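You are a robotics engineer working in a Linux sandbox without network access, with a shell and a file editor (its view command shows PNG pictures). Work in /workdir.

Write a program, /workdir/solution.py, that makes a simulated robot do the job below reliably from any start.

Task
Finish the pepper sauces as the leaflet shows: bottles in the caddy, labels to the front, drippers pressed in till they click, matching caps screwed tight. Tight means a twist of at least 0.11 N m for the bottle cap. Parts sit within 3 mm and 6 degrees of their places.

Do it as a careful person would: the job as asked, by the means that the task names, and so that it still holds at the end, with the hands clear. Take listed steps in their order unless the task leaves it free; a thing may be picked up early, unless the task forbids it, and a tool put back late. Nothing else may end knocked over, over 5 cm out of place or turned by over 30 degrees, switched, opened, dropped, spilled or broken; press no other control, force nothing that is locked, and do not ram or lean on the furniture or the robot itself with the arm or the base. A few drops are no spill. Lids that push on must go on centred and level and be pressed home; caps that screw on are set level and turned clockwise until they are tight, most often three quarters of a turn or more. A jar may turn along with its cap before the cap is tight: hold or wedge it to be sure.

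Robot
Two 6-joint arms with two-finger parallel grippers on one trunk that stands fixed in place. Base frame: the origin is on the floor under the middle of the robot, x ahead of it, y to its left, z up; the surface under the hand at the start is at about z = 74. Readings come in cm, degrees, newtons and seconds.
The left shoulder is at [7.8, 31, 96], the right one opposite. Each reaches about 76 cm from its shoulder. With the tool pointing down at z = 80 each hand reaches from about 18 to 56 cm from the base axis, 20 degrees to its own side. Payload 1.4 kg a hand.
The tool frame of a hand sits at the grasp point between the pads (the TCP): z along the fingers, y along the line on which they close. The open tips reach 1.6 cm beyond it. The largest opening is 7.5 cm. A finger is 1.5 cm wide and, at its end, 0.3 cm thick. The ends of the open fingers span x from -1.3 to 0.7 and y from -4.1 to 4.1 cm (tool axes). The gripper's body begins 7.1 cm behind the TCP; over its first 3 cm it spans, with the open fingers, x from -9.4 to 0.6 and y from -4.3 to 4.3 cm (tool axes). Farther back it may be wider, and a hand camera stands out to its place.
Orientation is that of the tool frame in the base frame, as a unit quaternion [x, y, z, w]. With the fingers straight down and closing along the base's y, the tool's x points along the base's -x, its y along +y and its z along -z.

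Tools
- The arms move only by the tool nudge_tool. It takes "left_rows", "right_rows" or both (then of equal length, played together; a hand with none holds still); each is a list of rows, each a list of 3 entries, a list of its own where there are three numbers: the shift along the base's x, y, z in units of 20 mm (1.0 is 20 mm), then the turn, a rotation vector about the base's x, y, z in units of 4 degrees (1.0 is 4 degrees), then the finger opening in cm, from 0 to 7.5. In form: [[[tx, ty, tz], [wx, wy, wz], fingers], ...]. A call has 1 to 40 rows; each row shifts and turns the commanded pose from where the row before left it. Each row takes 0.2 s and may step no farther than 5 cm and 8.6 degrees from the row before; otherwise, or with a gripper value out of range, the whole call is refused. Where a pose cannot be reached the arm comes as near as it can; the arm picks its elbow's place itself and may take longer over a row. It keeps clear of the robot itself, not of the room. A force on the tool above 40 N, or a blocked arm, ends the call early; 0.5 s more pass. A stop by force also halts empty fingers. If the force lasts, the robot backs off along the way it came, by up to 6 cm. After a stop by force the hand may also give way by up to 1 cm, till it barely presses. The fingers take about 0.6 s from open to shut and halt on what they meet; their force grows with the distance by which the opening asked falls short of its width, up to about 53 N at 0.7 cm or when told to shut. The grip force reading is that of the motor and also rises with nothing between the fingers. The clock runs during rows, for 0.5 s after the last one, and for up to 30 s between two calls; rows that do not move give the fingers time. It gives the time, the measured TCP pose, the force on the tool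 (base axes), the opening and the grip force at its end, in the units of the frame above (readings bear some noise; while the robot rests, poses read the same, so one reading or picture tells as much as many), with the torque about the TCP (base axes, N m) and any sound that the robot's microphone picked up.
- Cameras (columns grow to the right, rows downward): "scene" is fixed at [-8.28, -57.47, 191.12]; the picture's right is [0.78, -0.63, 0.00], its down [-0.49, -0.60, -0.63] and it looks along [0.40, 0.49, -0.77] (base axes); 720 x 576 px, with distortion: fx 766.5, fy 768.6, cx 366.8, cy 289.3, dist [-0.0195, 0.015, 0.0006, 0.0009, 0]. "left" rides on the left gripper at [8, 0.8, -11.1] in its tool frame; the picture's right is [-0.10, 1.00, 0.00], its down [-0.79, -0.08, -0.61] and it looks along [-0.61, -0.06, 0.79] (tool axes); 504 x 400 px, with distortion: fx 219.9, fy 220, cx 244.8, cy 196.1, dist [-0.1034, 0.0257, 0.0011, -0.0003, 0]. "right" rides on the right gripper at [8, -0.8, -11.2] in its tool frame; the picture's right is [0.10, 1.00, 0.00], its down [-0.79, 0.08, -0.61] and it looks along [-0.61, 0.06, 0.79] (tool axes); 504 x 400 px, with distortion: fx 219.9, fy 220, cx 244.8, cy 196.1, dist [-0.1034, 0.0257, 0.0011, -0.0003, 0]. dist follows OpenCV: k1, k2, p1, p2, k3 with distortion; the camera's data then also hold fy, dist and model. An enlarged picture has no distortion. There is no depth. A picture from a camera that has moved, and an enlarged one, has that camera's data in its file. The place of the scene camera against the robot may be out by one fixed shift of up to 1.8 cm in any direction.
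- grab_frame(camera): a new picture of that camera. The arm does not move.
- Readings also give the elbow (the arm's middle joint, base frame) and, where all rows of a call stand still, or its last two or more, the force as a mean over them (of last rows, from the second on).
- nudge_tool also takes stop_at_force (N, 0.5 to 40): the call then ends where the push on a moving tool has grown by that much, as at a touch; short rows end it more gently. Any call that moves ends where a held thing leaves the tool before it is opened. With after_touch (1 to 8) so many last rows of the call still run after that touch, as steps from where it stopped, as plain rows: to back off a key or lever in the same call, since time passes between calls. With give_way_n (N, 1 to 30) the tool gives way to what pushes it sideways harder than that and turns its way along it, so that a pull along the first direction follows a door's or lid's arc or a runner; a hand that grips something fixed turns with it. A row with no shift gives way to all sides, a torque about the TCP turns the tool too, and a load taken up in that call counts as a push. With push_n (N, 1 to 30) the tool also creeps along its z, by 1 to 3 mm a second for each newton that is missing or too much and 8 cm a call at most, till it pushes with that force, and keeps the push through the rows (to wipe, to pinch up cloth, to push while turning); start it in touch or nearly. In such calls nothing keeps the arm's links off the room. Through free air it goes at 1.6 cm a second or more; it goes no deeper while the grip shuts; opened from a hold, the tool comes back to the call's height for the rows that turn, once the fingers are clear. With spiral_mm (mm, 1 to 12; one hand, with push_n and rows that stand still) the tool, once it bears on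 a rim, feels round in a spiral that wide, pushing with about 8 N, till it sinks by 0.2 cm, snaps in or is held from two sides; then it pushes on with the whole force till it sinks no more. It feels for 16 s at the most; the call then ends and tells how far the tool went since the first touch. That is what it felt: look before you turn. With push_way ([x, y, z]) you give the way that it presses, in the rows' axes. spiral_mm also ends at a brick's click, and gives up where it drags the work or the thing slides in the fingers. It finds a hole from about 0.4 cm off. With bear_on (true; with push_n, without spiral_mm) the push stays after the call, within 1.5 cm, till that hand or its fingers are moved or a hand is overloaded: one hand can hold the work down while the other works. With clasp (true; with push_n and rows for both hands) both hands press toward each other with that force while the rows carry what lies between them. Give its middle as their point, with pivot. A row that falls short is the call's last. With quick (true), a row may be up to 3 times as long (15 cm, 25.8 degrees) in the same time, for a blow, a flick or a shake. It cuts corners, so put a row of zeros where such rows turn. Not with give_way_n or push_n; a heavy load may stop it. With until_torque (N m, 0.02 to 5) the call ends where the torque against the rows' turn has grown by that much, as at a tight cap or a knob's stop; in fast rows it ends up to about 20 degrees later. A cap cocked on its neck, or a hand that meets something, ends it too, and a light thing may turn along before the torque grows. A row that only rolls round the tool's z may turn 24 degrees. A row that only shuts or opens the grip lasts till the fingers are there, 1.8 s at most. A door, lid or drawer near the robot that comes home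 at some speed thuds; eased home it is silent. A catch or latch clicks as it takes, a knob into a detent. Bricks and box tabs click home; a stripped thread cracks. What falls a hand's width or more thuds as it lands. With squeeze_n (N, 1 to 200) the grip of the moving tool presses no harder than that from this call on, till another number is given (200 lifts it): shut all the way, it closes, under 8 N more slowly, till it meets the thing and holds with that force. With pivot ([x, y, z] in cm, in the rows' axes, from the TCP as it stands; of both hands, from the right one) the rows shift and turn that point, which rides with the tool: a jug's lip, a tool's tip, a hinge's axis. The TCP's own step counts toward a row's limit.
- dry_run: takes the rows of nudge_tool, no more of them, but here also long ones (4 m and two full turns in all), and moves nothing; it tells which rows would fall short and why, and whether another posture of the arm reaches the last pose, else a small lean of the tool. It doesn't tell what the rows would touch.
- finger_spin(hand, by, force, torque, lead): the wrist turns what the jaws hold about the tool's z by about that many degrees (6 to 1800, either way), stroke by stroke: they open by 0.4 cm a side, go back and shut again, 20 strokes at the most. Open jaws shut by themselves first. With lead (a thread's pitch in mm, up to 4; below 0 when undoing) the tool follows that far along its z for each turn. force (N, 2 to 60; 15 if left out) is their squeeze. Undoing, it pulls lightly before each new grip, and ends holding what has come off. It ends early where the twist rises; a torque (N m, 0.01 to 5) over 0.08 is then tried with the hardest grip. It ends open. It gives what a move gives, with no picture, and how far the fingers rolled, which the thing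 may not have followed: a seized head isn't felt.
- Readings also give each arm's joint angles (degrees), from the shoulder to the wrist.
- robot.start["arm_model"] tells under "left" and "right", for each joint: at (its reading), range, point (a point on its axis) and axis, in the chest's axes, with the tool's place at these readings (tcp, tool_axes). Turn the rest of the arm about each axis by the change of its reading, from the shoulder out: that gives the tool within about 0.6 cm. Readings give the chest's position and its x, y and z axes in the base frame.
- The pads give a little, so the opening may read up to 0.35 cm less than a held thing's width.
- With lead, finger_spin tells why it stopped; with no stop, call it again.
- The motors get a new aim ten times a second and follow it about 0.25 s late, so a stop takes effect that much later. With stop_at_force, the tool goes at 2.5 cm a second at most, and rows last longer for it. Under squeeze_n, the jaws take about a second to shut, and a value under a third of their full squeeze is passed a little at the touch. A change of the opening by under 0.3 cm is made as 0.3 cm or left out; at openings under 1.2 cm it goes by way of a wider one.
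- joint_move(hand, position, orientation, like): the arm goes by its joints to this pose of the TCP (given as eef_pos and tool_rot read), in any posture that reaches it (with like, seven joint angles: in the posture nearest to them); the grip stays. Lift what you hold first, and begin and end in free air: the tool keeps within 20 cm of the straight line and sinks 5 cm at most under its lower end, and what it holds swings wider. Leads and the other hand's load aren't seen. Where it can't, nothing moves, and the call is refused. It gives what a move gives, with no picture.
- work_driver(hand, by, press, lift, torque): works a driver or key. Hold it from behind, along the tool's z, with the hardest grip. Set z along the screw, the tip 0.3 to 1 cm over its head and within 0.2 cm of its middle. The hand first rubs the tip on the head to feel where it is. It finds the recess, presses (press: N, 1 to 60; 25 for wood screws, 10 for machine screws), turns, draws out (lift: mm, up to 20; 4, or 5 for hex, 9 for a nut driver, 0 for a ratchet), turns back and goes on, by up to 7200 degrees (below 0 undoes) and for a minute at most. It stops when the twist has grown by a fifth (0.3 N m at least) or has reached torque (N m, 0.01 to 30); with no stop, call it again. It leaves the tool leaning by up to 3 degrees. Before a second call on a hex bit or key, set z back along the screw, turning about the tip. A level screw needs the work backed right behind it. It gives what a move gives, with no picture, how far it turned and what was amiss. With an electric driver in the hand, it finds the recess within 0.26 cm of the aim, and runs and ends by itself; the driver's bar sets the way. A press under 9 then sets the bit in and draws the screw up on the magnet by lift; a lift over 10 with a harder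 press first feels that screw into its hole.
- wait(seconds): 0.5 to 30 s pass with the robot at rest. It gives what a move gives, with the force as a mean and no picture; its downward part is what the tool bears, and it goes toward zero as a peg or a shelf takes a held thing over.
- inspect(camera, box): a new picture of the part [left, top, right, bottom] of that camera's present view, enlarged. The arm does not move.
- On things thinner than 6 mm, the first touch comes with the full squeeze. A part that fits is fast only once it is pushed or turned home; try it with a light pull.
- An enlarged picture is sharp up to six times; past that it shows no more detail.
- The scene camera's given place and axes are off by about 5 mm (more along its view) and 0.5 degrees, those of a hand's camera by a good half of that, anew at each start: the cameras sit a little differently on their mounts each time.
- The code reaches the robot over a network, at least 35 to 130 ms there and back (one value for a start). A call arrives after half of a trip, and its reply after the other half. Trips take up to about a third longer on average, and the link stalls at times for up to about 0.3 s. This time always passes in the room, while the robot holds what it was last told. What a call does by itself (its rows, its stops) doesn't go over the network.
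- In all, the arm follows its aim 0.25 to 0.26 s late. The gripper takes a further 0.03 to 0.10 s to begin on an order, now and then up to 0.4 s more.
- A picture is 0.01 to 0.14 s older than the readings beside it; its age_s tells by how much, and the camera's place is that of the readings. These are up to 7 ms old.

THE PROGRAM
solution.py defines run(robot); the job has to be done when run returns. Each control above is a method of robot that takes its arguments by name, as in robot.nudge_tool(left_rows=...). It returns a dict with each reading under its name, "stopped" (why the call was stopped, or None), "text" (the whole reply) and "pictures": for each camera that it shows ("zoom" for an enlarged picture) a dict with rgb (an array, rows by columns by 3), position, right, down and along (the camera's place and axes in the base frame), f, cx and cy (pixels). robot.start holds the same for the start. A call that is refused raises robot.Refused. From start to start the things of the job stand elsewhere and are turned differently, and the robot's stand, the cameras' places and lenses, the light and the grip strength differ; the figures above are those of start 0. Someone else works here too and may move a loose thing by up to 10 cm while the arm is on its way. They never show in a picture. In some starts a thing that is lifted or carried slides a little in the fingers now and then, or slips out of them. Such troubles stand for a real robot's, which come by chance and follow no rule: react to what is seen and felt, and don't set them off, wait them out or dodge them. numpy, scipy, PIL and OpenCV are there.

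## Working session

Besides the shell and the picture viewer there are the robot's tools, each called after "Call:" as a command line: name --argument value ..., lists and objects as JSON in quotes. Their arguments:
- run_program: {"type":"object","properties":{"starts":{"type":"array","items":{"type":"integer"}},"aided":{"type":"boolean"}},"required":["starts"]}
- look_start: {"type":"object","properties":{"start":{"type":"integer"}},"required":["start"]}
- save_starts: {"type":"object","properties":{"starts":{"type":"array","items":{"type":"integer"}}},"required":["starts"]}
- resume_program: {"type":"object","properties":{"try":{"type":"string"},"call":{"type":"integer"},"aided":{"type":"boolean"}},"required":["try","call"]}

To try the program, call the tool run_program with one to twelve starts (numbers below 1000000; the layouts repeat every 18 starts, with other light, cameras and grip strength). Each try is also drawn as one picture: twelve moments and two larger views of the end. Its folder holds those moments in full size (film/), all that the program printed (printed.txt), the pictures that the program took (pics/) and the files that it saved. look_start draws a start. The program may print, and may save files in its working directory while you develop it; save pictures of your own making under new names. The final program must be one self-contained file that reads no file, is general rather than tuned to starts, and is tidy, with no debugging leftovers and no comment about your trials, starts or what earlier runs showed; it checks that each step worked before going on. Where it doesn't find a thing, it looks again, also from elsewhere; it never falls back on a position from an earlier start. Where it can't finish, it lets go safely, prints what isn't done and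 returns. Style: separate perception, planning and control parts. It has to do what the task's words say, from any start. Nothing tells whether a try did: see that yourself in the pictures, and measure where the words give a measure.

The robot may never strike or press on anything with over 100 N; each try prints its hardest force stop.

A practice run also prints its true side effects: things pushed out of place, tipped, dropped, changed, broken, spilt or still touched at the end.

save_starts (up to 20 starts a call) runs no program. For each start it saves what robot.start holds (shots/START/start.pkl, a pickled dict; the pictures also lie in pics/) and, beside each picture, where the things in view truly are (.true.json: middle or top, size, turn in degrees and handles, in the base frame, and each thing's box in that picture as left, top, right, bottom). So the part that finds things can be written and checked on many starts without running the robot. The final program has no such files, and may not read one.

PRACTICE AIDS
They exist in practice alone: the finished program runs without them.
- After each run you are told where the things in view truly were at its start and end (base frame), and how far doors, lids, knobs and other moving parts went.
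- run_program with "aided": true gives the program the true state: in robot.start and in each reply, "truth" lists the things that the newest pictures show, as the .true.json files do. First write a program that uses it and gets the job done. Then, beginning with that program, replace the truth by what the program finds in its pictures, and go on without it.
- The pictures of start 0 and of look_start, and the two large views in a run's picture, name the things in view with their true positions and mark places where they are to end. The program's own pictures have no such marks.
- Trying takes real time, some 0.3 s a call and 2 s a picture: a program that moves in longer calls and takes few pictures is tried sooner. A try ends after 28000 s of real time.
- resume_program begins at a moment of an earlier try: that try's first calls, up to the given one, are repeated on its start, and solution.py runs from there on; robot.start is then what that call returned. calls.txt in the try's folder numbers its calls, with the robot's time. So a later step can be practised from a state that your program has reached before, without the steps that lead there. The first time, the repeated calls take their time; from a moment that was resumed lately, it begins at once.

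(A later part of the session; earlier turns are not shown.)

```bash
cd /workdir/dev; cat src/f_job.py
```

```text
# ======================================================================================
# The job: handling the parts, step by step
# ======================================================================================

TIGHT = 0.22        # N m beyond the wrist's own friction: twice what the task asks for


class Job(Crew):

    def __init__(self, robot):
        super().__init__(robot)
        self.refused = robot.Refused
        self.home = self.bench = None       # where the caddy stood at first, and where it is worked on

    # ---- taking and leaving ----

    def approach(self, arm, thing, grip, grasp):
        """Bring the open fingers round a thing, looking on the way, and shut them."""
        arm.opening = grip.opening
        self.planner.failed.append(thing.pose @ grasp)
        self.move(arm, thing.pose @ grasp @ pose([0, 0, -grip.stops[0]]))
        self.look(arm, thing.base, 3)
        if np.isinf(self.planner.approach_cost(arm, thing, grip, thing.pose @ grasp)):
            raise Trouble(f"the {thing.name} stands elsewhere than planned for")
        for back in grip.stops[1:]:
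            arm.reach(thing.pose @ grasp @ pose([0, 0, -back]), across=0.12, height=0.2 if back < 1 else 0.4, free=back > 0)
            if thing.period or back > 2:
                self.look(arm, thing.base)
            if not thing.period and back < 3 and not self.close_up(arm, thing):
                raise Moved(thing.base)
        arm.reach(thing.pose @ grasp, across=0.12, height=0.18, tries=4, free=thing.shape is not DRIPPER)
        if thing.shape is BOTTLE and thing.front is None:
            raise Trouble(f"the {thing.name} has been turned")
        if abs(arm.grip(0, grip.squeeze) - grip.width) > 0.4:
            raise Trouble(f"the fingers missed the {thing.name}")
        self.planner.failed.pop()

    def pick(self, arm, thing, grasp):
        self.approach(arm, thing, GRIPS[thing.shape], grasp)
        thing.put(thing.pose, arm)
        arm.load = thing
        self.close_up(arm, thing)
        arm.line(shifted(arm.pose, 2 * UP), 0.5)
        self.feel_load(arm)

    def feel_load(self, arm, view=None):
        """Make sure that the load is still held, and see how it lies in the hand."""
        if not arm.holding:
            raise Trouble(f"the {arm.load.name} slipped out")
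        if not self.close_up(arm, arm.load, view):
            raise Trouble(f"the {arm.load.name} has shifted in the hand")

    def let_go(self, arm, opening, back):
        arm.relax()
        arm.grip(opening)
        arm.load = None
        self.withdraw(arm, back)

    def withdraw(self, arm, back):
        """Draw back along the fingers, swinging them forward if the arm cannot rise so far."""
        for swing in (0, 8, 16, 24):
            target = arm.pose @ pose(rotation=turn([0, -swing, 0])) @ pose([0, 0, -back])
            if arm.kinematics.margin(arm.solve(target)) > 0:
                return arm.line(target, 1.5)

    def put_down(self, arm, frame):
        thing = arm.load
        if frame is None:
            raise Trouble(f"no room to set the {thing.name} down")
        self.move(arm, shifted(frame, 2.5 * UP) @ inv(thing.local))
        self.feel_load(arm)
        arm.reach(shifted(frame, UP) @ inv(thing.local), across=0.3)
        arm.line(shifted(frame, -0.8 * UP) @ inv(thing.local), 0.3, free=False, stop_at_force=10)
        arm.relax()
        thing.put(levelled(thing.pose, thing.shape.middle))
        self.let_go(arm, GRIPS[thing.shape].opening, GRIPS[thing.shape].stops[0])

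    def empty_hands(self, keep=None):
        for arm in self.arms:
            if arm.load not in (None, keep):
                self.put_down(arm, self.planner.stopover(arm))

    def fetch(self, thing, holder, seat):
        """Get a thing into a hand that can set it in its seat, which is a function of the labels read.
        Gives the arm and the seat, turned to suit it."""
        self.empty_hands(keep=thing)
        self.bring_caddy_near()
        for _ in range(4):
            if thing.carrier not in self.arms:
                if thing.period:
                    self.read_front(thing)
                choice = self.planner.grasp(thing, holder, seat())
                if choice is None:
                    raise Trouble(f"the {thing.name} cannot be grasped")
                self.pick(choice[1], thing, choice[2])
            arm = thing.carrier
            chosen = self.planner.seating(arm, holder, seat())
            if chosen is not None:
                return arm, chosen
            self.put_down(arm, self.planner.stopover(arm, holder, seat()))
        raise Trouble(f"the {thing.name} cannot be brought to its place")

    # ---- the caddy ----

    def slide(self, target):
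        """Slide the caddy over the table to a pose; tells whether there is a grip for that."""
        caddy, choice = self.scene.caddy, self.planner.slide_grip(target)
        if choice is None:
            return False
        arm, thing, grip, grasp = choice
        self.approach(arm, thing, grip, grasp)
        held = inv(arm.pose) @ caddy.pose
        target = shifted(target, (caddy.pose - target)[2, 3] * UP)
        length = max(apart(target, caddy.pose), abs(wrap(yaw_of(target) - yaw_of(caddy.pose))) / 5)
        path = arm.solve(glide(caddy.pose, target, np.arange(0.7, length + 1, 0.7) / length) @ inv(held))
        try:
            arm.follow(path[:np.isnan(np.r_[path[:, 0], np.nan]).argmax()], free=False)
        finally:
            caddy.put(levelled(arm.pose @ held, CADDY.middle))
        self.let_go(arm, grip.opening, grip.stops[0])
        self.look(arm, caddy, 3)
        return True

    def bring_caddy_near(self):
        caddy = self.scene.caddy
        if self.bench is None or apart(self.bench, caddy.pose) > 3:
            for spot in itertools.islice(self.planner.caddy_spots(), 0, 120, 3):
                if self.stands_at(spot, 1, 5):
                    break
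                self.home = caddy.pose if self.home is None else self.home
                if self.slide(spot):
                    break
            self.bench = caddy.pose

    def stands_at(self, frame, distance, angle):
        caddy = self.scene.caddy
        return apart(frame, caddy.pose) < distance and abs(wrap(yaw_of(frame) - yaw_of(caddy.pose))) < angle

    def put_caddy_back(self):
        if self.home is not None:
            for _ in range(4):
                if not self.stands_at(self.home, 3, 15):
                    any(self.planner.can_slide(stop) and self.slide(stop)
                        for stop in glide(self.scene.caddy.pose, self.home, (1, 0.85, 0.7, 0.5)))
            if not self.stands_at(self.home, 4.5, 25):
                raise Trouble("the caddy is not back in its place")

    # ---- the three steps of the leaflet ----

    def set_bottle(self, colour):
        scene, caddy, bottle = self.scene, self.scene.caddy, self.scene.bottles[colour]
        if bottle.carrier is not caddy:
            arm, seat = self.fetch(bottle, caddy, lambda: scene.pocket(colour))
            rim = CADDY_TOP - POCKET_FLOOR

            def above(height):
                return shifted(caddy.pose @ seat, height * UP) @ inv(bottle.local)

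            self.move(arm, above(rim + 2))
            self.look(arm, caddy, 3)
            for height in (rim + 1.5, rim + 0.7):
                self.feel_load(arm)
                arm.reach(above(height), place_of(bottle.local))
                self.look(arm, caddy)
            self.feel_load(arm)
            arm.reach(above(rim + 0.7), place_of(bottle.local))
            arm.line(above(-0.4), 0.4, free=False, stop_at_force=10)
            self.feel_load(arm)
            if (bottle.pose - caddy.pose @ seat)[2, 3] > 0.7:
                raise Trouble(f"the {bottle.name} did not go into its pocket")
            bottle.sit(caddy, seat)
            self.let_go(arm, 5.4, 8)
            self.look(arm, caddy)
            if not self.close_up(arm, bottle) or norm(place_of(bottle.local - seat)) > 0.9:
                print("CHECK FAILED", bottle.name, place_of(bottle.local - seat))

    def align(self, arm, bottle, seat, tip, heights):
        """Bring a held thing down over a bottle's neck, so that the shoulder alone will lower it home, and do that.
        At `tip` above its seat it enters the bottle; the heights count from there. Gives how high it comes to rest."""
        thing = arm.load

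        def hover(height, across):
            point = apply(thing.local, [0, 0, thing.shape.corners[:, 2].min()])
            target = shifted(bottle.pose @ seat, tip * UP) @ inv(thing.local)
            arm.reach(shifted(target, -arm.arc(point) * height), point, across=across, height=0.3, tries=10)

        self.move(arm, shifted(bottle.pose @ seat, (tip + heights[0] + 0.7) * UP) @ inv(thing.local))
        self.look(arm, self.scene.caddy, 3)
        for height, across in zip(heights, (0.25, 0.12, 0.07)):
            hover(height, across)
            self.see_neck(arm, bottle)
        hover(heights[-1], 0.07)
        arm.sink((thing.pose - bottle.pose @ seat)[2, 3], place_of(thing.local))
        return self.see_neck(arm, bottle)[2] - seat[2, 3]

    def see_neck(self, arm, bottle):
        """Measure a neck and the thing held over it in one picture; gives the thing's place on the bottle."""
        thing = arm.load
        view = arm.view(np.vstack([apply(bottle.pose, NECK.corners), apply(thing.pose, thing.shape.corners)]), 0.5)
        self.feel_load(arm, view)
        if not self.close_up(arm, bottle, view):
            raise Moved(self.scene.caddy)
        return place_of(inv(bottle.pose) @ thing.pose)

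    def set_dripper(self, colour):
        scene, bottle = self.scene, self.scene.bottles[colour]
        dripper = [thing for carrier in (bottle, *self.arms, scene.rest) for thing in scene.riders(carrier)
                   if thing.shape is DRIPPER][0]
        if dripper.carrier is not bottle:
            arm, seat = self.fetch(dripper, bottle, lambda: pose([0, 0, BOTTLE_TOP]))
            if self.align(arm, bottle, seat, PLUG, (1.8, 0.9, 0.45)) > 0.6:
                raise Trouble("the dripper did not find the neck")
            arm.snapped = False
            for force in (14, 20, 27, 34):
                arm.line(shifted(arm.pose, -(2 + force / 5) * UP), 0.4, free=False, stop_at_force=force)
                if arm.snapped:
                    break
            else:
                raise Trouble("the dripper did not click")
            dripper.sit(bottle, seat)
            self.let_go(arm, 3.6, 4)
            self.check_seated(arm, dripper)

    def check_seated(self, arm, thing):
        view = arm.view(np.vstack([apply(thing.carrier.pose, NECK.corners), apply(thing.pose, thing.shape.corners)]), 1.5)
        if not (self.close_up(arm, thing.carrier, view) and self.close_up(arm, thing, view)) or (thing.local - thing.seat)[2, 3] > 0.35:
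            print("CHECK FAILED", thing.name, place_of(thing.local - thing.seat))

    def set_cap(self, colour):
        bottle, cap = self.scene.bottles[colour], self.scene.caps[colour]
        if cap.carrier is not bottle:
            arm, seat = self.fetch(cap, bottle, lambda: pose([0, 0, CAP_LOOSE]))
            if self.align(arm, bottle, seat, 1.0, (2.4, 1.7, 1.0)) > 0.5:
                raise Trouble(f"the {cap.name} did not go over the neck")
            cap.sit(bottle, seat)
            self.let_go(arm, GRIPS[CAP].opening, 4)
        self.tighten(cap)

    def tighten(self, cap):
        choice, grip = self.planner.stroke(cap), GRIPS[CAP]
        if choice is None:
            raise Trouble(f"the {cap.name} is out of reach for turning")
        arm, first, last = choice

        def at(heading, tilt=0, back=0):
            return hand_pose(apply(cap.pose, place_of(grip.poses[0, 0])), heading, tilt) @ pose([0, 0, -back])

        def centre(*where):
            arm.reach(at(*where), across=0.1)
            if not self.close_up(arm, cap):
                raise Moved(self.scene.caddy)

        arm.opening, middle, turned = grip.opening, (first + last) / 2, 0
        self.move(arm, at(middle, 20, 6))
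        self.look(arm, self.scene.caddy, 3)
        centre(middle, 20, 3.5)
        centre(middle)
        while turned < 1300:
            arm.roll(wrap(heading_of(arm.pose) - middle) + middle - first - 8)
            arm.roll(8, 4)
            friction = arm.twist
            centre(first)
            arm.reach(at(first), across=0.1)
            if abs(arm.grip(0, grip.squeeze) - grip.width) > 0.4:
                raise Trouble(f"the fingers missed the {cap.name}")
            arm.lower(0.7, free=False)
            done, twist = 0, 0
            while done < first - last - 3 and twist < TIGHT:
                before = arm.joints[ROLL]
                arm.roll(4 if twist > 0.07 else min(30, first - last - done), 5, until_torque=0.12)
                done, twist = done + abs(arm.joints[ROLL] - before), arm.twist - friction
            turned += done
            arm.relax()
            arm.grip(grip.opening)
            if twist >= TIGHT:
                break
        arm.roll(wrap(heading_of(arm.pose) - middle))
        self.withdraw(arm, 5)
        if twist < TIGHT:
            raise Trouble(f"the {cap.name} does not get tight")
        cap.sit(cap.carrier, pose([0, 0, CAP_TIGHT]))
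        self.check_seated(arm, cap)

    # ---- seeing it through ----

    def back_off(self, arm):
        """Get a hand, with what it still holds, clear of the things round it."""
        arm.relax()
        if arm.load is not None and not arm.holding:
            arm.load.forget()
            arm.load = None
        if arm.load is None and arm.opening == 0:
            arm.grip(min(max(arm.width + 1.6, 4), OPEN))
        for _ in range(3):
            if self.space.clearance(arm, arm.joints[None], arm.width, arm.load)[0] > 1.2 and arm.pose[2, 3] > TABLE + 5:
                break
            if arm.load is None:
                self.withdraw(arm, 3.5)
            else:
                arm.line(shifted(arm.pose, 2.5 * UP), 1.0)

    def recover(self, trouble):
        """Get the hands clear after a step that failed, and find again what has got away."""
        for arm in self.arms:
            self.back_off(arm)
        if isinstance(trouble, Moved):
            self.find_again(trouble.thing)
        self.search()

    def attempt(self, step, *arguments):
        """Do a step, and start it over if it fails. Tells whether it is done."""
        trouble = None
        for _ in range(6):
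            try:
                if trouble is not None:
                    self.recover(trouble)
                step(*arguments)
                return True
            except (Trouble, self.refused) as error:
                trouble = error
                print("Starting over:", trouble)
        return False

    def finish(self):
        self.empty_hands()
        for arm in self.arms:
            self.park(arm)

    def assemble(self):
        """Go through the leaflet's steps, each for all three sauces. Gives what is not done."""
        stages = {"set the {} bottle in the caddy": self.set_bottle, "press a dripper into the {} bottle": self.set_dripper,
                  "screw the {} cap tight": self.set_cap}
        undone = [text.format(colour) for text in stages for colour in COLOURS]
        if self.attempt(self.survey):
            for text, step in stages.items():
                parts = self.scene.caps if step == self.set_cap else self.scene.bottles
                colours = sorted(COLOURS, key=lambda colour: self.planner.remoteness(parts[colour]))
                for colour in colours * 2:
                    if text.format(colour) in undone and self.attempt(step, colour):
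                        undone.remove(text.format(colour))
                if any(text.format(colour) in undone for colour in COLOURS):
                    break
        return undone

    def do(self):
        """Gives the steps that are not done."""
        undone = self.assemble()
        self.attempt(self.empty_hands)
        for text, step in (("put the caddy back", self.put_caddy_back), ("take the hands clear", self.finish)):
            if not self.attempt(step):
                undone.append(text)
        return undone


def run(robot):
    undone = Job(robot).do()
    print("Not done: " + "; ".join(undone) if undone else "The pepper sauces are finished.")
```

```bash
cd /workdir/dev; cat src/d_control.py src/e_looking.py
```

```text
# ======================================================================================
# Control: moving the soft arms, and their cameras
# ======================================================================================

FRICTION = np.array([0.4, 1.0, 0.85, 0.62, 0.5, 0.52])  # degrees that an aim leads before a joint follows
SLIP = np.array([0.15, 0.25, 0.3, 0.2, 0.18, 0.2])      # how unevenly it follows then
SHOULDER, ROLL = 1, 5


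class Trouble(Exception):
    """A step did not come off."""


class Moved(Trouble):
    """A thing is not where it was."""

    def __init__(self, thing):
        super().__init__(f"the {thing.name} is not where it was")
        self.thing = thing


class Arm:
    """One arm. Its readings are off by a lean and a shift that it learns from what its camera sees."""

    def __init__(self, robot, side):
        start = robot.start
        self.robot, self.side = robot, side
        chest = pose(start["chest position"], np.array(start["chest axes"]).T)
        self.kinematics = Kinematics(start["arm_model"][side], chest)
        self.joints, self.lead = self.kinematics.rest, np.zeros(6)
        self.error, self.doubt = np.zeros(6), np.diag([2.5, 2.5, 3.0, 1.0, 1.0, 0.8]) ** 2
        self.opening, self.load, self.snapped = OPEN, None, False
        self.outward = 1 if side == "left" else -1
        self.parking = hand_pose([27, 30 * self.outward, 102], 0, 6)
        self.take(start)
        picture = start["pictures"][side]
        self.given_mount = self.mount = inv(self.kinematics.tool) @ camera_pose(picture)
        self.lens = picture["f"], np.array([picture["cx"], picture["cy"]]), np.array(picture["rgb"].shape[1::-1])
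        self.wood = wood_colour(View(picture, camera_pose(picture)))
        self.calibrated = False

    # ---- readings ----

    def take(self, reply):
        side = self.side
        self.width, self.stopped = reply[side + "_grip_width"], reply["stopped"]
        heard = [line for line in reply["text"].splitlines() if "heard" in line]
        self.snapped |= any("snap" in line or "click" in line for line in heard)
        self.note_pose(pose(reply[side + "_eef_pos"], Rotation.from_quat(reply[side + "_tool_rot"]).as_matrix()),
                       np.array(reply[side + "_joint angles"])[JOINTS])
        self.twist = -self.read[:3, 2] @ reply[side + "_torque"]    # N m against a clockwise turn

    def note_pose(self, read, seed):
        joints = self.kinematics.inverse(read, seed)
        joints = seed if np.isnan(joints).any() else joints
        self.lead = self.lead - (joints - self.joints)
        self.read, self.joints = read, joints

    def lean_terms(self, tool):
        """The tool's turn for each of the errors: about the arm's radius, across it, and in roll."""
        radial = about_z(self.kinematics.radial(apply(tool, [-4.5, 0, -16])))
        return np.concatenate([radial[..., :2], tool[..., :3, 2:3]], -1)

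    def corrected(self, tool, sign=1):
        lean = turn(sign * self.lean_terms(tool) @ self.error[:3])
        return pose(place_of(tool) + sign * self.error[3:], lean @ tool[..., :3, :3])

    @property
    def pose(self):
        return self.corrected(self.read)

    @property
    def lean_doubt(self):
        return np.sqrt(np.diag(self.doubt)[:2].max())

    @property
    def holding(self):
        return self.load is not None and self.width > GRIPS[self.load.shape].width - 0.7

    def solve(self, target):
        return self.kinematics.inverse(self.corrected(target, -1))

    def balls(self, joints):
        """The tool's pose, and balls (x, y, z, radius) that cover the camera, the wrist and the forearm."""
        tool, _, points = self.kinematics.forward(joints)
        tool = self.corrected(tool)
        forearm = np.moveaxis(np.linspace(points[..., 2, :], points[..., 3, :], 5), 0, -2)
        middles = np.concatenate([apply(tool, [[8.7, 0, -12], [3, 0, -12], [-4.4, 0, -12]]), points[..., 4:5, :], forearm], -2)
        radii = np.broadcast_to([3.2, 2, 5, 5.3, 5, 5, 5, 5, 5], middles.shape[:-1])
        return tool, np.concatenate([middles, radii[..., None]], -1)

    def learn(self, fit, place, doubt):
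        """Refine the errors from a thing that truly stands upright at `place`, give or take `doubt` sideways.
        Gives its pose anew."""
        in_hand = inv(self.pose) @ fit.frame
        terms, lever = self.lean_terms(self.read), place_of(fit.frame - self.pose)
        rows = np.block([[terms[:2], np.zeros((2, 3))], [np.radians(np.cross(terms.T, lever)).T, np.eye(3)]])
        seen = np.r_[np.degrees(np.cross(fit.frame[:3, 2], UP))[:2], place - place_of(fit.frame)]
        noise = np.diag((np.r_[0.4, 0.4, doubt, doubt, 0.15] + 2 * fit.spread[[3, 4, 0, 1, 2]]) ** 2)
        self.doubt = self.doubt + np.diag([0.3, 0.3, 0.05, 0.15, 0.15, 0.12]) ** 2
        gain = self.doubt @ rows.T @ inv(rows @ self.doubt @ rows.T + noise)
        self.error, self.doubt = self.error + gain @ seen, self.doubt - gain @ rows @ self.doubt
        return self.pose @ in_hand

    # ---- pictures ----

    def view(self, points=None, border=1.0):
        """A picture enlarged round the points, with the hand's own parts marked as blind."""
        f, centre, size = self.lens
        low, high = np.zeros(2), size * [1.0, 0.8]
        if points is not None:
            local = apply(inv(self.pose @ self.mount), points)
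            depth = np.maximum(local[:, 2:], 3.0)
            pixels, pad = f * local[:, :2] / depth + centre, f * border / depth
            half = np.maximum(((pixels + pad).max(0) - (pixels - pad).min(0)) / 2, 30)
            middle = ((pixels + pad).max(0) + (pixels - pad).min(0)) / 2
            half = np.minimum(half, size / 2)
            middle = np.clip(middle, half, size - half)
            low, high = middle - half, middle + half
        picture = self.robot.inspect(camera=self.side, box=np.r_[low, high].tolist())["pictures"]["zoom"]
        self.note_pose(camera_pose(picture) @ inv(self.given_mount), self.joints)
        view = View(picture, self.pose @ self.mount, self.wood)
        grow = 2 * int(view.f * (0.004 if self.calibrated else 0.025) + 2) + 1
        view.blind = cv2.dilate(view.silhouette(hand_shape(round(self.width, 1)), self.pose), np.ones((grow, grow), np.uint8))
        return view

    def calibrate(self):
        """Find where the camera truly sits on the hand, from the tips of the open fingers."""
        in_hand = [[0.52, sign * (self.width / 2 + 0.13), FINGERTIP] for sign in (-1, 1)]
        view = self.view(apply(self.pose, in_hand), 1.5)
        tips = apply(self.pose, in_hand)
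        rays = fingertip_rays(view, tips)
        if rays is not None:
            across = [np.eye(3) - np.outer(ray, ray) / (ray @ ray) for ray in rays]
            eye = np.linalg.solve(sum(across), sum(a @ tip for a, tip in zip(across, tips)))
            miss = norm(across[0] @ (eye - tips[0]))
            place = apply(inv(self.pose), eye)
            if miss < 0.08 and norm(place - self.given_mount[:3, 3]) < 1.2:
                self.mount, self.calibrated = pose(place, self.mount[:3, :3]), True
        return self.calibrated

    # ---- moves ----

    def send(self, aims, sense=None, still=3, **options):
        """Lead the joints through the aims, one row each. `sense` tells which way the joints then
        run through free air: what they lag beyond their friction is sag, and is made up for from then on."""
        start = self.joints
        poses = self.kinematics.forward(np.array([start + self.lead, *aims]))[0]
        rows = []
        for a, b in zip(poses, poses[1:]):
            shift, spin = b[:3, 3] - a[:3, 3], turn_of(b @ inv(a))
            parts = int(max(norm(shift) / 4.9, norm(spin) / 8.5)) + 1
            rows += [[(shift / parts / 2).tolist(), (spin / parts / 4).tolist(), self.opening]] * parts
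        rows += [[[0, 0, 0], [0, 0, 0], self.opening]] * still
        if aims:
            self.lead = aims[-1] - start
        for first in range(0, len(rows), 40):
            self.take(self.robot.nudge_tool(**{self.side + "_rows": rows[first:first + 40]}, **options))
            if self.stopped:
                self.lead = np.zeros(6)
                if not ({"stop_at_force", "until_torque"} & set(options)) or "left the tool" in self.stopped:
                    raise Trouble(f"the {self.side} arm was stopped: {self.stopped}")
                return False
        if sense is not None:
            moved = (sense != 0) & (np.abs(self.joints - start) > 0.3)
            self.lead = np.clip(self.lead + 0.6 * moved * (sense * FRICTION - self.lead), -1.7 * FRICTION, 1.7 * FRICTION)
        return True

    def follow(self, path, free=True, **options):
        """Go through joint positions, each aim leading by the friction that its joint has to overcome."""
        aims, last, sense, run = [], self.joints, np.clip(self.lead / FRICTION, -0.6, 0.6), np.zeros(6)
        for joints in path:
            step = np.where(np.abs(joints - last) > SLIP, joints - last, 0)
            run = np.where(step * run < 0, step, run + step)
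            sense, last = np.where(step != 0, np.sign(step), sense), last + step
            aims.append(last + sense * FRICTION)
        aims[-1] = aims[-1] + (path[-1] - last) * (run != 0)
        return self.send(aims, np.sign(run) * (np.abs(run) > 0.8) if free else None, **options)

    def line(self, target, step=2.5, **options):
        """Go straight to a pose, with gentle ends."""
        path = self.solve(self.kinematics.straight(self.pose, target, step))
        if np.isnan(path).any():
            raise Trouble(f"a pose is out of the {self.side} arm's reach")
        return self.follow(path, **options)

    def miss(self, target, point):
        """How far a point riding on the tool, and the tool's turn, are from their target."""
        return apply(target, point) - apply(self.pose, point), turn_of(target @ inv(self.pose))

    def jacobian(self, point):
        jacobian = self.kinematics.forward(self.joints)[1]
        jacobian[:3] += np.radians(np.cross(jacobian[3:].T, self.pose[:3, :3] @ point)).T
        return jacobian

    def jog(self, step, free=True, **options):
        """Move some joints a little; the others are eased, so that no jolt shakes them loose."""
        sense = np.sign(step)
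        urge = np.maximum(FRICTION + np.abs(step), np.minimum(self.lead * sense, 1.7 * FRICTION) + np.maximum(np.abs(step), 0.2))
        aim = self.joints + np.where(step == 0, np.clip(self.lead, -0.3 * FRICTION, 0.3 * FRICTION), sense * urge)
        start = self.joints + self.lead
        count = int(np.abs(step).max() / 0.6) + 1
        first = aim - step * (1 - 1 / count)
        aims = [first + (aim - first) * k / max(count - 1, 1) for k in range(count)]
        return self.send(aims, sense if free else None, **options)

    def trim(self, target, point=(0, 0, 0), height=0.25, free=True):
        """One fine step, by as few joints as will do, for each of them sticks and slips.
        `height` is how much an error in height counts beside one across."""
        weights = np.array([1, 1, height, 0.045, 0.045, 0.045])
        jacobian, wanted = self.jacobian(point) * weights[:, None], np.concatenate(self.miss(target, point)) * weights
        choices = []
        for used in itertools.product((False, True), repeat=6):
            step, used = np.zeros(6), np.array(used)
            step[used] = np.linalg.lstsq(jacobian[:, used], wanted, rcond=None)[0]
            if used.any():
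                choices.append((norm(jacobian @ step - wanted) ** 2 + norm(jacobian * SLIP * used) ** 2, step))
        return self.jog(min(choices, key=lambda choice: choice[0])[1], free)

    def settle(self, target, point=(0, 0, 0), across=0.08, height=0.25, tries=8, free=True):
        """Trim till the readings put the point within `across` sideways and `height` up or down."""
        for left in range(tries, -1, -1):
            shift, spin = self.miss(target, point)
            if norm(shift[:2]) < across and abs(shift[2]) < height and norm(spin) < 2.0:
                return True
            if left == 0 or norm(shift) > 3 or norm(spin) > 12:
                break
            self.trim(target, point, across / height, free)
        return False

    def reach(self, target, point=(0, 0, 0), **tolerances):
        """Go straight to a pose that is near, and settle there."""
        shift, spin = self.miss(target, point)
        if norm(shift) > 0.6 or norm(spin) > 4:
            self.line(target, 1.0 if norm(shift) < 5 else 2.5)
        return self.settle(target, point, **tolerances)

    def arc(self, point):
        """Where a point riding on the tool goes for each cm that the shoulder alone lowers it."""
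        way = self.jacobian(point)[:3, SHOULDER]
        return way / -way[2]

    def lower(self, depth, point=(0, 0, 0), **options):
        """Lower by the shoulder alone: with the other joints at rest, the path is a sure one."""
        step = np.zeros(6)
        step[SHOULDER] = -depth / self.jacobian(point)[2, SHOULDER]
        return self.jog(step, **options)

    def sink(self, depth, point):
        """Lower gently, till that depth is made good or something holds the tool up."""
        goal, stalls = self.pose[2, 3] - depth, 0
        while self.pose[2, 3] > goal + 0.1 and stalls < 2:
            before = self.pose[2, 3]
            self.lower(min(0.7, before - goal + 0.2), point, free=False)
            stalls += before - self.pose[2, 3] < 0.15

    def roll(self, angle, step=8.0, **options):
        """Turn clockwise by the wrist alone, keeping up whatever push there is."""
        count = int(np.ceil(abs(angle) / step))
        turns = np.outer(np.arange(1, count + 1) * angle / count, np.eye(6)[ROLL]) * -self.kinematics.axes[ROLL, 2]
        return self.send(list(self.joints + self.lead + turns), **options)

    def relax(self):
        """Take the aim back to where the arm is, so that it does not lunge when the fingers let go."""
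        self.send([self.joints])

    def grip(self, opening, squeeze=None):
        self.opening = float(opening)
        self.send([], still=4, **({} if squeeze is None else {"squeeze_n": squeeze}))
        return self.width


STANDS = (((27, 30, 102), 0, 6), ((30, 14, 102), 0, 18), ((30, 30, 102), 0, 28), ((36, 20, 104), -25, 25),
          ((26, 8, 102), 30, 15), ((32, 32, 104), 20, 20))      # for the left hand: place, heading and tilt


class Crew:
    """Both arms with their cameras. One arm works at a time, while the other is parked."""

    def __init__(self, robot):
        self.arms = [Arm(robot, "left"), Arm(robot, "right")]
        self.scene = Scene()
        self.space = Space(self.scene, self.arms)
        self.planner = Planner(self.scene, self.space, self.arms)

    # ---- getting about ----

    def park(self, arm):
        if norm(place_of(arm.pose - arm.parking)) > 3:
            self.travel(arm, arm.parking)

    def travel(self, arm, target):
        path = self.space.way(arm, target)
        if path is None:
            raise Trouble(f"the {arm.side} arm has no clear way")
        arm.follow(path)

    def move(self, arm, target):
        self.park(self.arms[arm is self.arms[0]])
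        self.travel(arm, target)

    # ---- measuring ----

    def measure(self, arm, thing, radius=0.6, guess=None, yaws=(0,)):
        """Fit a loose thing within `radius` of where it is believed to be. Tells whether it is there."""
        scene, frame = self.scene, thing.pose if guess is None else guess
        for rider in scene.things:
            if rider.seated and rider.base is thing:
                rider.local = rider.seat
        for reach in (radius, 0.6):
            view = arm.view(apply(frame, thing.shape.corners), reach + 1)
            fit = scene.examine(view, thing, frame, reach, yaws, arm.lean_doubt)
            frame, yaws = fit.frame, (0,)
            if reach < 2 or fit.score < 0.45 or thing.known and fit.share > 0.8:
                break
        if fit.score < 0.55 or fit.share < 0.55 or fit.count < 30 or tilt_of(frame) > 12:
            return False
        if not thing.known and (fit.share < 0.68 or not scene.stands_free(view, thing, frame)):
            return False
        stayed = thing.known and apart(frame, thing.pose) < 3.5
        if thing.shape is BOTTLE and not (stayed and abs(wrap(yaw_of(frame) - yaw_of(thing.pose))) < 25):
            thing.faces[:] = 0
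        place = place_of(upright(place_of(thing.pose if stayed else frame)))
        thing.put(levelled(arm.learn(fit, place, thing.doubt if stayed else 99), thing.shape.middle))
        thing.doubt = 0.3 + 0.03 * norm(place - arm.pose[:3, 3]) + np.sqrt(arm.doubt[3, 3])
        view.frame = arm.pose @ arm.mount
        if thing.period and thing is not scene.rest:
            scene.read_faces(view, thing)
        return True

    def close_up(self, arm, thing, view=None):
        """Refine the pose of a thing that is held, or close before the hand. Tells whether it is there."""
        view = view or arm.view(apply(thing.pose, thing.shape.corners), 1)
        fit = self.scene.track_held(view, thing, arm.pose) if thing.carrier is arm else self.scene.track_standing(view, thing)
        if fit.share < 0.45:
            return False
        thing.put(fit.frame, thing.carrier)
        return True

    # ---- searching ----

    def scan(self, arm, before=None):
        """Look for the missing things in a wide view from where the hand is."""
        view = arm.view()
        for thing in self.scene.missing():
            view.frame = arm.pose @ arm.mount
            for seed in seeds(view, thing, [other for other in self.scene.things if other.known]):
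                if before is not None:
                    seed = seed @ spun(yaw_of(before) - thing.period / 2)
                if self.measure(arm, thing, 5 if thing.period < 180 else 8, seed, np.arange(0, thing.period or 1, 15)):
                    break

    def search(self, before=None):
        """Look from one stand after another till nothing is missing."""
        scene = self.scene
        for stands in (STANDS[:3], STANDS[3:]):
            for arm in self.arms:
                for place, heading, tilt in stands:
                    if scene.missing():
                        self.move(arm, hand_pose(np.multiply(place, [1, arm.outward, 1]), heading * arm.outward, tilt))
                        self.calibrate(arm)
                        self.scan(arm, before)
        if scene.missing():
            raise Trouble("not found: " + ", ".join(thing.name for thing in scene.missing()))
        self.space.fence()

    def calibrate(self, arm):
        if not arm.calibrated and arm.width > 7:
            arm.calibrate()

    def look(self, arm, thing, radius=0.6):
        """Measure a loose thing; if it is not where it was, find it again and let the step start over."""
        yaws = (-20, 0, 20) if thing.period and radius > 2 else (0,)
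        if not (self.measure(arm, thing, radius, yaws=yaws) or radius < 2 and self.measure(arm, thing, 3)):
            raise Moved(thing)

    def find_again(self, thing):
        before, faces = thing.pose, thing.faces.copy()
        thing.forget()
        self.scan(min(self.arms, key=lambda arm: apart(arm.pose, before)), before)
        self.search(before)
        if thing is self.scene.caddy:
            thing.faces = faces

    def visit(self, thing, faces=False, tried=()):
        """Look at a thing from a good point of view; gives the arm that did."""
        views = [(*self.planner.vantage(arm, thing, faces, tried), arm) for arm in self.arms]
        cost, tool, arm = min(views, key=lambda view: view[0] + apart(view[2].pose, thing.pose) / 20)
        if not np.isfinite(cost):
            raise Trouble(f"no view of the {thing.name}")
        if arm.load is None:
            arm.opening = OPEN
        self.move(arm, tool)
        self.calibrate(arm)
        self.look(arm, thing.base, 4)
        return arm

    def read_front(self, thing):
        """Look at a bottle or at the caddy from further sides till it is clear which is its front."""
        tried = []
        while thing.front is None:
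            if len(tried) == 6:
                thing.faces[:] = 0
                raise Trouble(f"the front of the {thing.name} cannot be made out")
            arm = self.visit(thing, True, tried)
            tried.append(place_of(arm.pose @ arm.mount))

    def survey(self):
        """Find all the parts and the table's near edge."""
        scene = self.scene
        for arm in self.arms:
            self.travel(arm, arm.parking)
        for arm in self.arms:
            self.calibrate(arm)
        self.search()
        for thing in (*scene.bottles.values(), scene.rest, *scene.caps.values(), scene.caddy):
            arm = self.visit(thing)
        nearest = min(apply(thing.pose, thing.shape.foot)[:, 0].min() for thing in scene.loose())
        self.move(arm, hand_pose([30, 10 * arm.outward, 102], 0, 10))
        scene.near_edge = table_edge(arm.view(), nearest - 1)
        self.space.taken = self.space.taken[:0]
        self.space.fence()
        self.read_front(scene.caddy)
```

```bash
cd /workdir/dev; cat src/c_planning.py src/c_tasks.py
```

```text
# ======================================================================================
# Planning: what the arms can reach, and ways that keep clear of things
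# ======================================================================================

JOINTS = [0, 1, 3, 4, 5, 6]     # the arm model lists a seventh joint, which is fixed


class Kinematics:
    """One arm's joints, built from the robot's own model."""

    def __init__(self, model, chest):
        self.rest = np.array(model["at"])[JOINTS]
        self.low, self.high = np.array(model["range"])[JOINTS].T
        self.points = apply(chest, np.array(model["point"])[JOINTS])
        axes = np.array(model["axis"])[JOINTS] @ chest[:3, :3].T
        self.axes = axes / norm(axes, axis=1, keepdims=True)
        self.tool = chest @ pose(model["tcp"], Rotation.from_matrix(np.array(model["tool_axes"]).T).as_matrix())
        self.shoulder = self.points[0]

    def forward(self, joints):
        """The tool's pose, its shift and turn per degree of each joint, and the joints' places."""
        spins = turn(self.axes * (joints - self.rest)[..., None])
        links = pose(self.points - (spins @ self.points[..., None])[..., 0], spins)
        for k in range(1, 6):
            links[..., k, :, :] = links[..., k - 1, :, :] @ links[..., k, :, :]
        axes, points = ((links[..., :3, :3] @ own[..., None])[..., 0] for own in (self.axes, self.points))
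        points, tool = points + place_of(links), links[..., -1, :, :] @ self.tool
        shifts = np.radians(np.cross(axes, place_of(tool)[..., None, :] - points))
        return tool, np.concatenate([shifts, axes], -1).swapaxes(-1, -2), points

    def radial(self, point):
        return bearing(point - self.shoulder)

    def distance(self, point):
        return norm((point - self.shoulder)[..., :2], axis=-1)

    def twist(self, tool):
        """The hand's heading, counted from the way out from the shoulder."""
        return wrap(heading_of(tool) - self.radial(place_of(tool)))

    def inverse(self, target, joints=None):
        """Joints for poses; they are not numbers where a pose is out of reach."""
        if joints is None:
            joints = np.tile(self.rest, (*target.shape[:-2], 1))
            joints[..., 0] += self.axes[0, 2] * (self.radial(place_of(target)) - self.radial(place_of(self.tool)))
            joints[..., 5] += self.axes[5, 2] * (self.twist(target) - self.twist(self.tool))
        scale = np.array([1, 1, 1, 0.35, 0.35, 0.35])
        for _ in range(20):
            tool, jacobian, _ = self.forward(joints)
            error = scale * np.concatenate([place_of(target - tool), turn_of(target @ inv(tool))], -1)
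            found = norm(error, axis=-1, keepdims=True) < 0.003
            if found.all():
                break
            back = jacobian.swapaxes(-1, -2) * scale
            step = np.linalg.solve(back @ back.swapaxes(-1, -2) + 1e-4 * np.eye(6), back @ error[..., None])[..., 0]
            joints = np.clip(joints + step * 25 / np.maximum(np.abs(step).max(-1, keepdims=True), 25), self.low, self.high)
        return np.where(found, joints, np.nan)

    def margin(self, joints):
        """Degrees left to the nearest joint limit; a nearly straight elbow counts as one."""
        room = np.minimum(joints - self.low - [0, 0, 12, 0, 0, 0], self.high - joints).min(-1)
        return np.nan_to_num(room, nan=-90.0)

    def straight(self, start, target, step=2.5):
        """Poses along a straight way with gentle ends. The heading turns the way round that the wrist allows."""
        swing = self.twist(target) - self.twist(start) + wrap(self.radial(place_of(target)) - self.radial(place_of(start)))
        shift, lean = place_of(target - start), turn_of(about_z(-swing) @ target[:3, :3] @ start[:3, :3].T)
        count = int(1.4 * max(norm(shift) / step, np.hypot(swing, norm(lean)) / 7.0)) + 1
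        share = np.arange(1, count + 1) / count
        share -= 0.4 * np.sin(2 * np.pi * share) / (2 * np.pi)
        return pose(place_of(start) + np.outer(share, shift),
                    about_z(swing * share) @ turn(np.outer(share, lean)) @ start[:3, :3])


def box(low, high, frame=np.eye(4)):
    return inv(frame @ pose(np.add(low, high) / 2)), np.subtract(high, low) / 2


class Space:
    """The room that an arm has: between the parts, the robot, the parked other arm and the unsurveyed surroundings."""

    def __init__(self, scene, arms):
        self.scene, self.arms = scene, arms
        self.fixed = [box((-99, -47, 0), (15, 47, 85))]
        self.fixed += [box(arm.kinematics.shoulder + [-6, -6, -20], arm.kinematics.shoulder + [6, 6, 9]) for arm in arms]
        self.bounds, self.taken = [], np.zeros((0, 3))

    def fence(self):
        """Keep the arms to the stretch of table that the parts take up: beyond it stand the leaflets and other things."""
        scene, self.bounds = self.scene, []
        corners = apply(scene.caddy.pose, CADDY.foot) - [1.5, 0, 0]
        self.taken = np.vstack([self.taken, corners, *(place_of(thing.pose) for thing in scene.loose())])
        for low, high, gap, lean in ((0, 99, 7.0, 20.0), (-99, 15, 4.3, 8.0)):
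            own = self.taken[(self.taken[:, 1] > low - 2) & (self.taken[:, 1] < high + 2)]
            foot = pose((own[:, 0].max(initial=40) + gap, 0, TABLE), turn([0, lean, 0]))
            self.bounds.append(box((0, low, 0), (40, high, 27), foot))
        self.bounds.append(box((15, max(self.taken[:, 1].max() + 14, 44), 0), (99, 199, 110)))
        self.bounds.append(box((15, -199, 0), (99, min(self.taken[:, 1].min() - 11, -39), 110)))

    def clearance(self, arm, joints, opening, load=None, ignore=()):
        """The least gap to anything, for each of some postures. The fingers may come close to the table."""
        boxes = self.fixed + self.bounds
        for thing in self.scene.things:
            if thing.known and thing not in ignore and thing.base is not load:
                boxes += [box(loft.rings.min((0, 1)), loft.rings.max((0, 1)), thing.pose) for loft in thing.shape.solids]
        tools, balls = arm.balls(joints)
        cloud = apply(tools, hand_shape(round(opening, 1)).cloud)
        gaps = np.minimum(cloud[..., 2].min(1) + 2, (balls[..., 2] - balls[..., 3]).min(1)) - TABLE
        if load is not None:
            cloud = np.concatenate([cloud, apply(tools @ load.local, load.shape.cloud)], 1)
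        points = np.concatenate([balls[..., :3], cloud], 1).astype(np.float32)
        radii = np.r_[balls[0, :, 3], np.zeros(cloud.shape[1])]
        for frame, half in boxes:
            out = np.abs(apply(frame, points)) - half
            gaps = np.minimum(gaps, (norm(np.maximum(out, 0), axis=-1) + np.minimum(out.max(-1), 0) - radii).min(1))
        other = self.arms[arm is self.arms[0]]
        theirs = other.balls(other.solve(other.parking))[1]
        between = norm(balls[:, :, None, :3] - theirs[:, :3], axis=-1) - balls[:, :, None, 3] - theirs[:, 3]
        return np.minimum(gaps, between.min((1, 2)) - 2)

    def cost(self, arm, tools, opening, load=None, ignore=()):
        """How awkward each of some hand poses is; infinite where it is out of reach or blocked."""
        flat = tools.reshape(-1, 4, 4)
        joints, cost = arm.solve(flat), np.full(len(flat), np.inf)
        margin = arm.kinematics.margin(joints)
        good = margin > 2
        if good.any():
            gaps = self.clearance(arm, joints[good], opening, load, ignore)
            cramped = np.maximum(2.0 - gaps, 0) ** 2 + 2 * np.maximum(1 - margin[good] / 15, 0)
            cost[good] = np.where(gaps > 0.25, cramped, np.inf)
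        return cost.reshape(tools.shape[:-2])

    @staticmethod
    def detours(kinematics, start, target):
        """Stops from one pose to another: straight, then going up and in toward the shoulder more and more,
        and at last with a sidestep at either end."""
        def over(ends, rise, pull):
            reach = kinematics.distance(place_of(ends))[:, None]
            inward = (kinematics.shoulder - place_of(ends)) * [1, 1, 0] / reach * np.clip(reach - 30, 0, pull)
            return shifted(ends, inward + np.outer(ends[:, 2, 3].max() + rise - ends[:, 2, 3], UP))

        yield start, target
        for rise, pull in sorted(grid([0, 4, 8, 12, 17], [0, 4, 9, 15]).tolist(), key=sum):
            yield start, *over(np.array([start, target]), rise, pull), target
        for x, y, back, swing, pull in grid([0, -4, 4], [0, -4, 4], [3, 8], [0, -15], [4, 12]):
            first, last = (end @ pose([x, y, -back], turn([0, swing, 0])) for end in (start, target))
            yield start, first, *over(np.array([first, target]), 4, pull), target
            yield start, *over(np.array([start, last]), 4, pull), last, target

    def way(self, arm, target):
        """Joints along a clear way to a pose; or None."""
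        opening, best = arm.width if arm.load else max(arm.width, arm.opening), (-np.inf, None)
        if np.isnan(arm.solve(target)).any():
            return None
        wanted = min(3.0, self.clearance(arm, np.array([arm.joints, arm.solve(target)]), opening, arm.load).min() - 0.15)
        enough = min(wanted - 0.5, 0.8)
        for stops in self.detours(arm.kinematics, arm.pose, target):
            if best[0] >= (wanted if len(stops) < 5 else enough):
                break
            path = arm.solve(np.concatenate([arm.kinematics.straight(a, b) for a, b in zip(stops, stops[1:])]))
            if not np.isnan(path).any():
                best = max(best, (self.clearance(arm, path, opening, arm.load).min(), path), key=lambda choice: choice[0])
        return best[1] if best[0] >= enough else None


class Grip:
    """The ways to take a kind of thing: hand poses in its frame, by tilt and by heading.

    They bring the tool's point `pad` to the thing's `point`. `stops` are how far back along the
    fingers the hand halts to look on its way in.
    """

    def __init__(self, point, headings, tilts, ease, opening, squeeze, width, stops, pad=(0, 0, 0), rise=0.0):
        tilt, heading = np.meshgrid(np.array(tilts, float), np.array(headings, float), indexing="ij")
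        place = np.multiply.outer(rise * np.sin(np.radians(tilt)), UP) + point
        self.poses = hand_pose(place, heading, tilt) @ pose(-np.array(pad, float))
        self.awkward = ((tilt - ease[0]) / ease[1]) ** 2
        self.opening, self.squeeze, self.width, self.stops = opening, squeeze, width, stops


SQUARE, ROUND = range(0, 360, 90), range(0, 360, 15)
GRIPS = {
    BOTTLE: Grip((0, 0, 6.8), SQUARE, (7, 15, 25, 35, 45), (15, 18), 6.6, 30, 3.97, (9, 4.5, 1.5)),
    CAP: Grip((0, 0, 2.3), ROUND, (0, 10, 20, 30, 40), (5, 22), 5.2, 25, 2.87, (7, 3.5, 0)),
    DRIPPER: Grip((0, 0, 0.55), ROUND, (0, 6, 12, 18), (0, 8), 3.6, 30, 1.85, (6, 2.5, 0.6, 0), (0.05, 0, 1.2), 0.58),
}
WALL_GRIPS = [Grip((side * POCKET_PITCH / 2, 0, 3.7), (90, 270), (10, 20, 28, 36), (20, 25), 5.5, 25, 3.36, (9, 5, 2.5), (0.3, 0, 0))
              for side in (-1, 1)]
PUSH_GRIP = Grip((0, 0, 6.6), SQUARE, (45, 52), (45, 25), 6.0, 30, 3.97, (10, 5, 1.5), (-0.6, 0, 0.6))
HOVER = 4.0         # how far above its seat a held thing is first brought
SIGHTS = np.array([(0, 0, 15), (0, 0, 24), (3, 12, 20), (3, -12, 20), (3, 20, 24), (3, -20, 24)], float)


def least(costs):
    """The index of the least of the costs, or None if they are all infinite."""
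    return np.unravel_index(np.argmin(costs), costs.shape) if np.isfinite(costs).any() else None


class Planner:
    """Chooses grasps, places and points of view."""

    def __init__(self, scene, space, arms):
        self.scene, self.space, self.arms = scene, space, arms
        self.failed = []        # grasps that did not come off

    def vantage(self, arm, thing, faces=False, tried=()):
        """The cost and the hand pose of a good view of a thing, or of those of its faces that are still in doubt."""
        middle = apply(thing.pose, thing.shape.middle)
        twist, tilt, sight = grid(range(-120, 121, 30), (0, 15, 30, 45), range(len(SIGHTS))).T
        sights = SIGHTS[sight.astype(int)] * (1.2 if thing.shape.radius > 7 else 1)
        tools = hand_pose(middle, arm.kinematics.radial(middle) + twist, tilt) @ pose(-sights)
        eyes = place_of(tools @ arm.mount)
        cost = norm(sights, axis=1) / 10 + np.abs(twist) / 120 + np.abs(tilt - 15) / 30
        sight_lines = np.linspace(middle, eyes, 30)
        for shape, frame in self.scene.around(thing, thing.pose)[len(self.scene.riders(thing)):]:
            cost += 3 * (shape.depth(apply(inv(frame), sight_lines)) > -1.5).any(0)
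        for eye in tried:
            cost += 4 * (norm(eyes - eye, axis=1) < 7)
        for side in np.flatnonzero(faces & (thing.faces > -0.5)):
            facing = (eyes - middle) @ self.scene.face_points(thing, side)[1] / norm(eyes - middle, axis=1)
            cost -= 6 * np.clip((facing - 0.2) / 0.15, 0, 1)
        cost += self.space.cost(arm, tools, OPEN, arm.load)
        cost += 5 * (tools[:, 2, 3] < TABLE + 14)
        return cost.min(), tools[cost.argmin()]

    def remoteness(self, thing):
        return min(arm.kinematics.distance(place_of(thing.pose)) for arm in self.arms)

    def approach_cost(self, arm, thing, grip, tools):
        """What it costs to bring the open fingers in to each of some grasps."""
        stops = np.stack([tools @ pose([0, 0, -back]) for back in {0, *grip.stops}])
        costs = self.space.cost(arm, stops, grip.opening, ignore=(thing, thing.carrier))
        again = sum(4 * (apart(tools, tool) < 2) * (norm(turn_of(tools @ inv(tool)), axis=-1) < 20) for tool in self.failed)
        return costs.max(0) + costs.mean(0) + again

    def pick_cost(self, arm, thing, grip):
        tools = thing.pose @ grip.poses
        lifted = self.space.cost(arm, shifted(tools, 2 * UP), grip.opening, ignore=(thing, thing.carrier))
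        return self.approach_cost(arm, thing, grip, tools) + lifted + grip.awkward

    def place_cost(self, arm, thing, tools, holder=None):
        stops = np.stack([tools, shifted(tools, HOVER * UP), tools @ pose([0, 0, -3])])
        return self.space.cost(arm, stops, GRIPS[thing.shape].width + 1.4, ignore=(thing, holder)).sum(0)

    def onward_cost(self, arm, thing, holder, seat):
        """For each grasp, what it costs to set the thing in its seat."""
        cost = self.place_cost(arm, thing, holder.pose @ seat @ GRIPS[thing.shape].poses, holder)
        return cost if thing.period else cost.min(1, keepdims=True)

    def grasp(self, thing, holder, seat):
        """The arm and the grasp that take a thing to its seat, or else to a stopover, with their cost."""
        grip, choices = GRIPS[thing.shape], []
        for arm in self.arms:
            cost = self.pick_cost(arm, thing, grip)
            if np.isfinite(cost).any():
                cost = cost + np.minimum(self.onward_cost(arm, thing, holder, seat), 12)
                choices.append((cost.min(), arm, grip.poses[least(cost)]))
        return min(choices, key=lambda choice: choice[0], default=None)

    def seating(self, arm, holder, seat):
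        """The seat of a held thing, turned to suit the arm if the thing is round; None if the arm cannot serve it."""
        thing = arm.load
        seats = seat @ spun(np.array([0] if thing.period else ROUND))
        cost = self.place_cost(arm, thing, holder.pose @ seats @ inv(thing.local), holder)
        if cost.min() > 12:
            return None
        return seats[np.argmin(cost + np.abs(arm.kinematics.twist(holder.pose @ seats @ inv(thing.local))) / 90)]

    def free_spots(self, shape, near, count):
        """Poses on open table within the stretch that the parts take up, the nearest first."""
        low, high = self.space.taken.min(0), self.space.taken.max(0)
        spots = upright(grid(np.arange(self.scene.near_edge + 5, high[0], 3), np.arange(low[1], high[1], 3)))
        reach = np.min([arm.kinematics.distance(place_of(spots)) for arm in self.arms], 0)
        awkward = apart(spots, near) / 10 + np.maximum(np.abs(reach - 34) - 6, 0) + 2 * np.maximum(7 - self.scene.gap(shape, spots), 0)
        return spots[np.argsort(awkward)[:count]]

    def stopover(self, arm, holder=None, seat=None):
        """Where to set a held thing down, so that it can be taken anew for its seat."""
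        thing, grip = arm.load, GRIPS[arm.load.shape]
        spots = self.free_spots(thing.shape, thing.pose if holder is None else holder.pose @ seat, 14)
        frames = shifted(spots[:, None] @ spun(np.arange(0, 360, 20)), -thing.shape.corners[:, 2].min() * UP)
        cost = self.place_cost(arm, thing, frames @ inv(thing.local)) + np.arange(len(spots))[:, None] / 10
        if holder is not None:
            onward = [np.full(cost.shape, 20.0)]
            for other in self.arms:
                ahead = self.onward_cost(other, thing, holder, seat) + grip.awkward
                for index in np.argsort(ahead.ravel())[:3]:
                    tools = frames @ grip.poses.reshape(-1, 4, 4)[index]
                    onward.append(ahead.ravel()[index] + self.approach_cost(other, thing, grip, tools))
            cost = cost + np.min(onward, 0)
        return None if least(cost) is None else frames[least(cost)]

    def strain(self, frames):
        """How far the pockets of a caddy at each of some poses lie beyond the easy reach of the arms."""
        pockets = apply(frames, grid([-POCKET_PITCH, 0, POCKET_PITCH], [0], [0]))
        left, right = (arm.kinematics.distance(pockets) for arm in self.arms)
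        beyond = 2 * np.maximum(np.minimum(left, right) - 42, 0) + np.maximum(right - 44, 0) + 0.6 * np.maximum(left - 51, 0)
        return (beyond + np.maximum(28 - right, 0)).max(-1)

    def caddy_spots(self):
        """Poses to which the caddy can slide with nothing in its way, to be worked on with ease; the best first."""
        scene, caddy = self.scene, self.scene.caddy
        moves = grid(np.arange(-27, 10, 1.5), np.arange(-21, 22, 1.5), range(-75, 76, 15))
        spots = shifted(caddy.pose @ spun(moves[:, 2]), moves * [1, 1, 0])
        cost = self.strain(spots) + np.abs(moves) @ [0.06, 0.06, 0.055] + 1.5 * moves.any(1)
        cost += 0.5 * np.maximum(5 - scene.gap(CADDY, spots, [caddy]), 0)
        cost += 10 * moves.any(1) * np.maximum(scene.near_edge + 1.5 - apply(spots, CADDY.foot)[..., 0].min(1), 0)
        return (spot for spot in spots[np.argsort(cost)] if self.can_slide(spot))

    def can_slide(self, target):
        caddy = self.scene.caddy
        gaps = self.scene.gap(CADDY, glide(caddy.pose, target, np.linspace(0, 1, 16)), [caddy])
        return gaps.min() > min(2.0, gaps[0] - 0.3)

    def slide_grip(self, target):
        """The arm, the thing to hold, the grip and the grasp with which to slide the caddy to a pose; or None."""
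        caddy, choices = self.scene.caddy, []
        moving = [other for other in self.scene.things if other.base is caddy]
        motion = (glide(caddy.pose, target, np.linspace(0, 1, 4)) @ inv(caddy.pose))[:, None, None]
        for thing, grip in [(bottle, PUSH_GRIP) for bottle in self.scene.riders(caddy)] or [(caddy, grip) for grip in WALL_GRIPS]:
            tools = thing.pose @ grip.poses
            for arm in (arm for arm in self.arms if arm.load is None):
                cost = grip.awkward + self.approach_cost(arm, thing, grip, tools) + apart(thing.pose, caddy.pose) / 5
                stops = [*(motion @ tools), shifted(motion[-1] @ tools @ pose([0, 0, -grip.stops[0]]), 4 * UP)]
                cost = cost + self.space.cost(arm, np.stack(stops), grip.opening, ignore=moving).sum(0)
                if least(cost) is not None:
                    choices.append((cost.min(), arm, thing, grip, grip.poses[least(cost)]))
        return min(choices, key=lambda choice: choice[0])[1:] if choices else None

    def stroke(self, cap):
        """The arm, and the first and last heading, of the longest easy clockwise stroke on a cap; or None."""
        point, choices = apply(cap.pose, GRIPS[CAP].poses[0, 0, :3, 3]), []
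        for arm in self.arms:
            headings = arm.kinematics.radial(point) + np.arange(-100, 101, 10)
            tools = hand_pose(point, headings)
            cost = self.space.cost(arm, np.stack([tools, shifted(tools, UP / 2)]), GRIPS[CAP].opening,
                                   ignore=(cap, cap.carrier, *self.scene.riders(cap.carrier))).max(0)
            for low, high in itertools.combinations(range(len(headings)), 2):
                if 4 <= high - low <= 17:
                    choices.append((cost[low:high + 1].max() + 40 / (high - low) + abs(high + low - 20) / 50
                                    + arm.kinematics.distance(point) / 20, arm, headings[high], headings[low]))
        best = min(choices, key=lambda choice: choice[0])
        return best[1:] if np.isfinite(best[0]) else None
```

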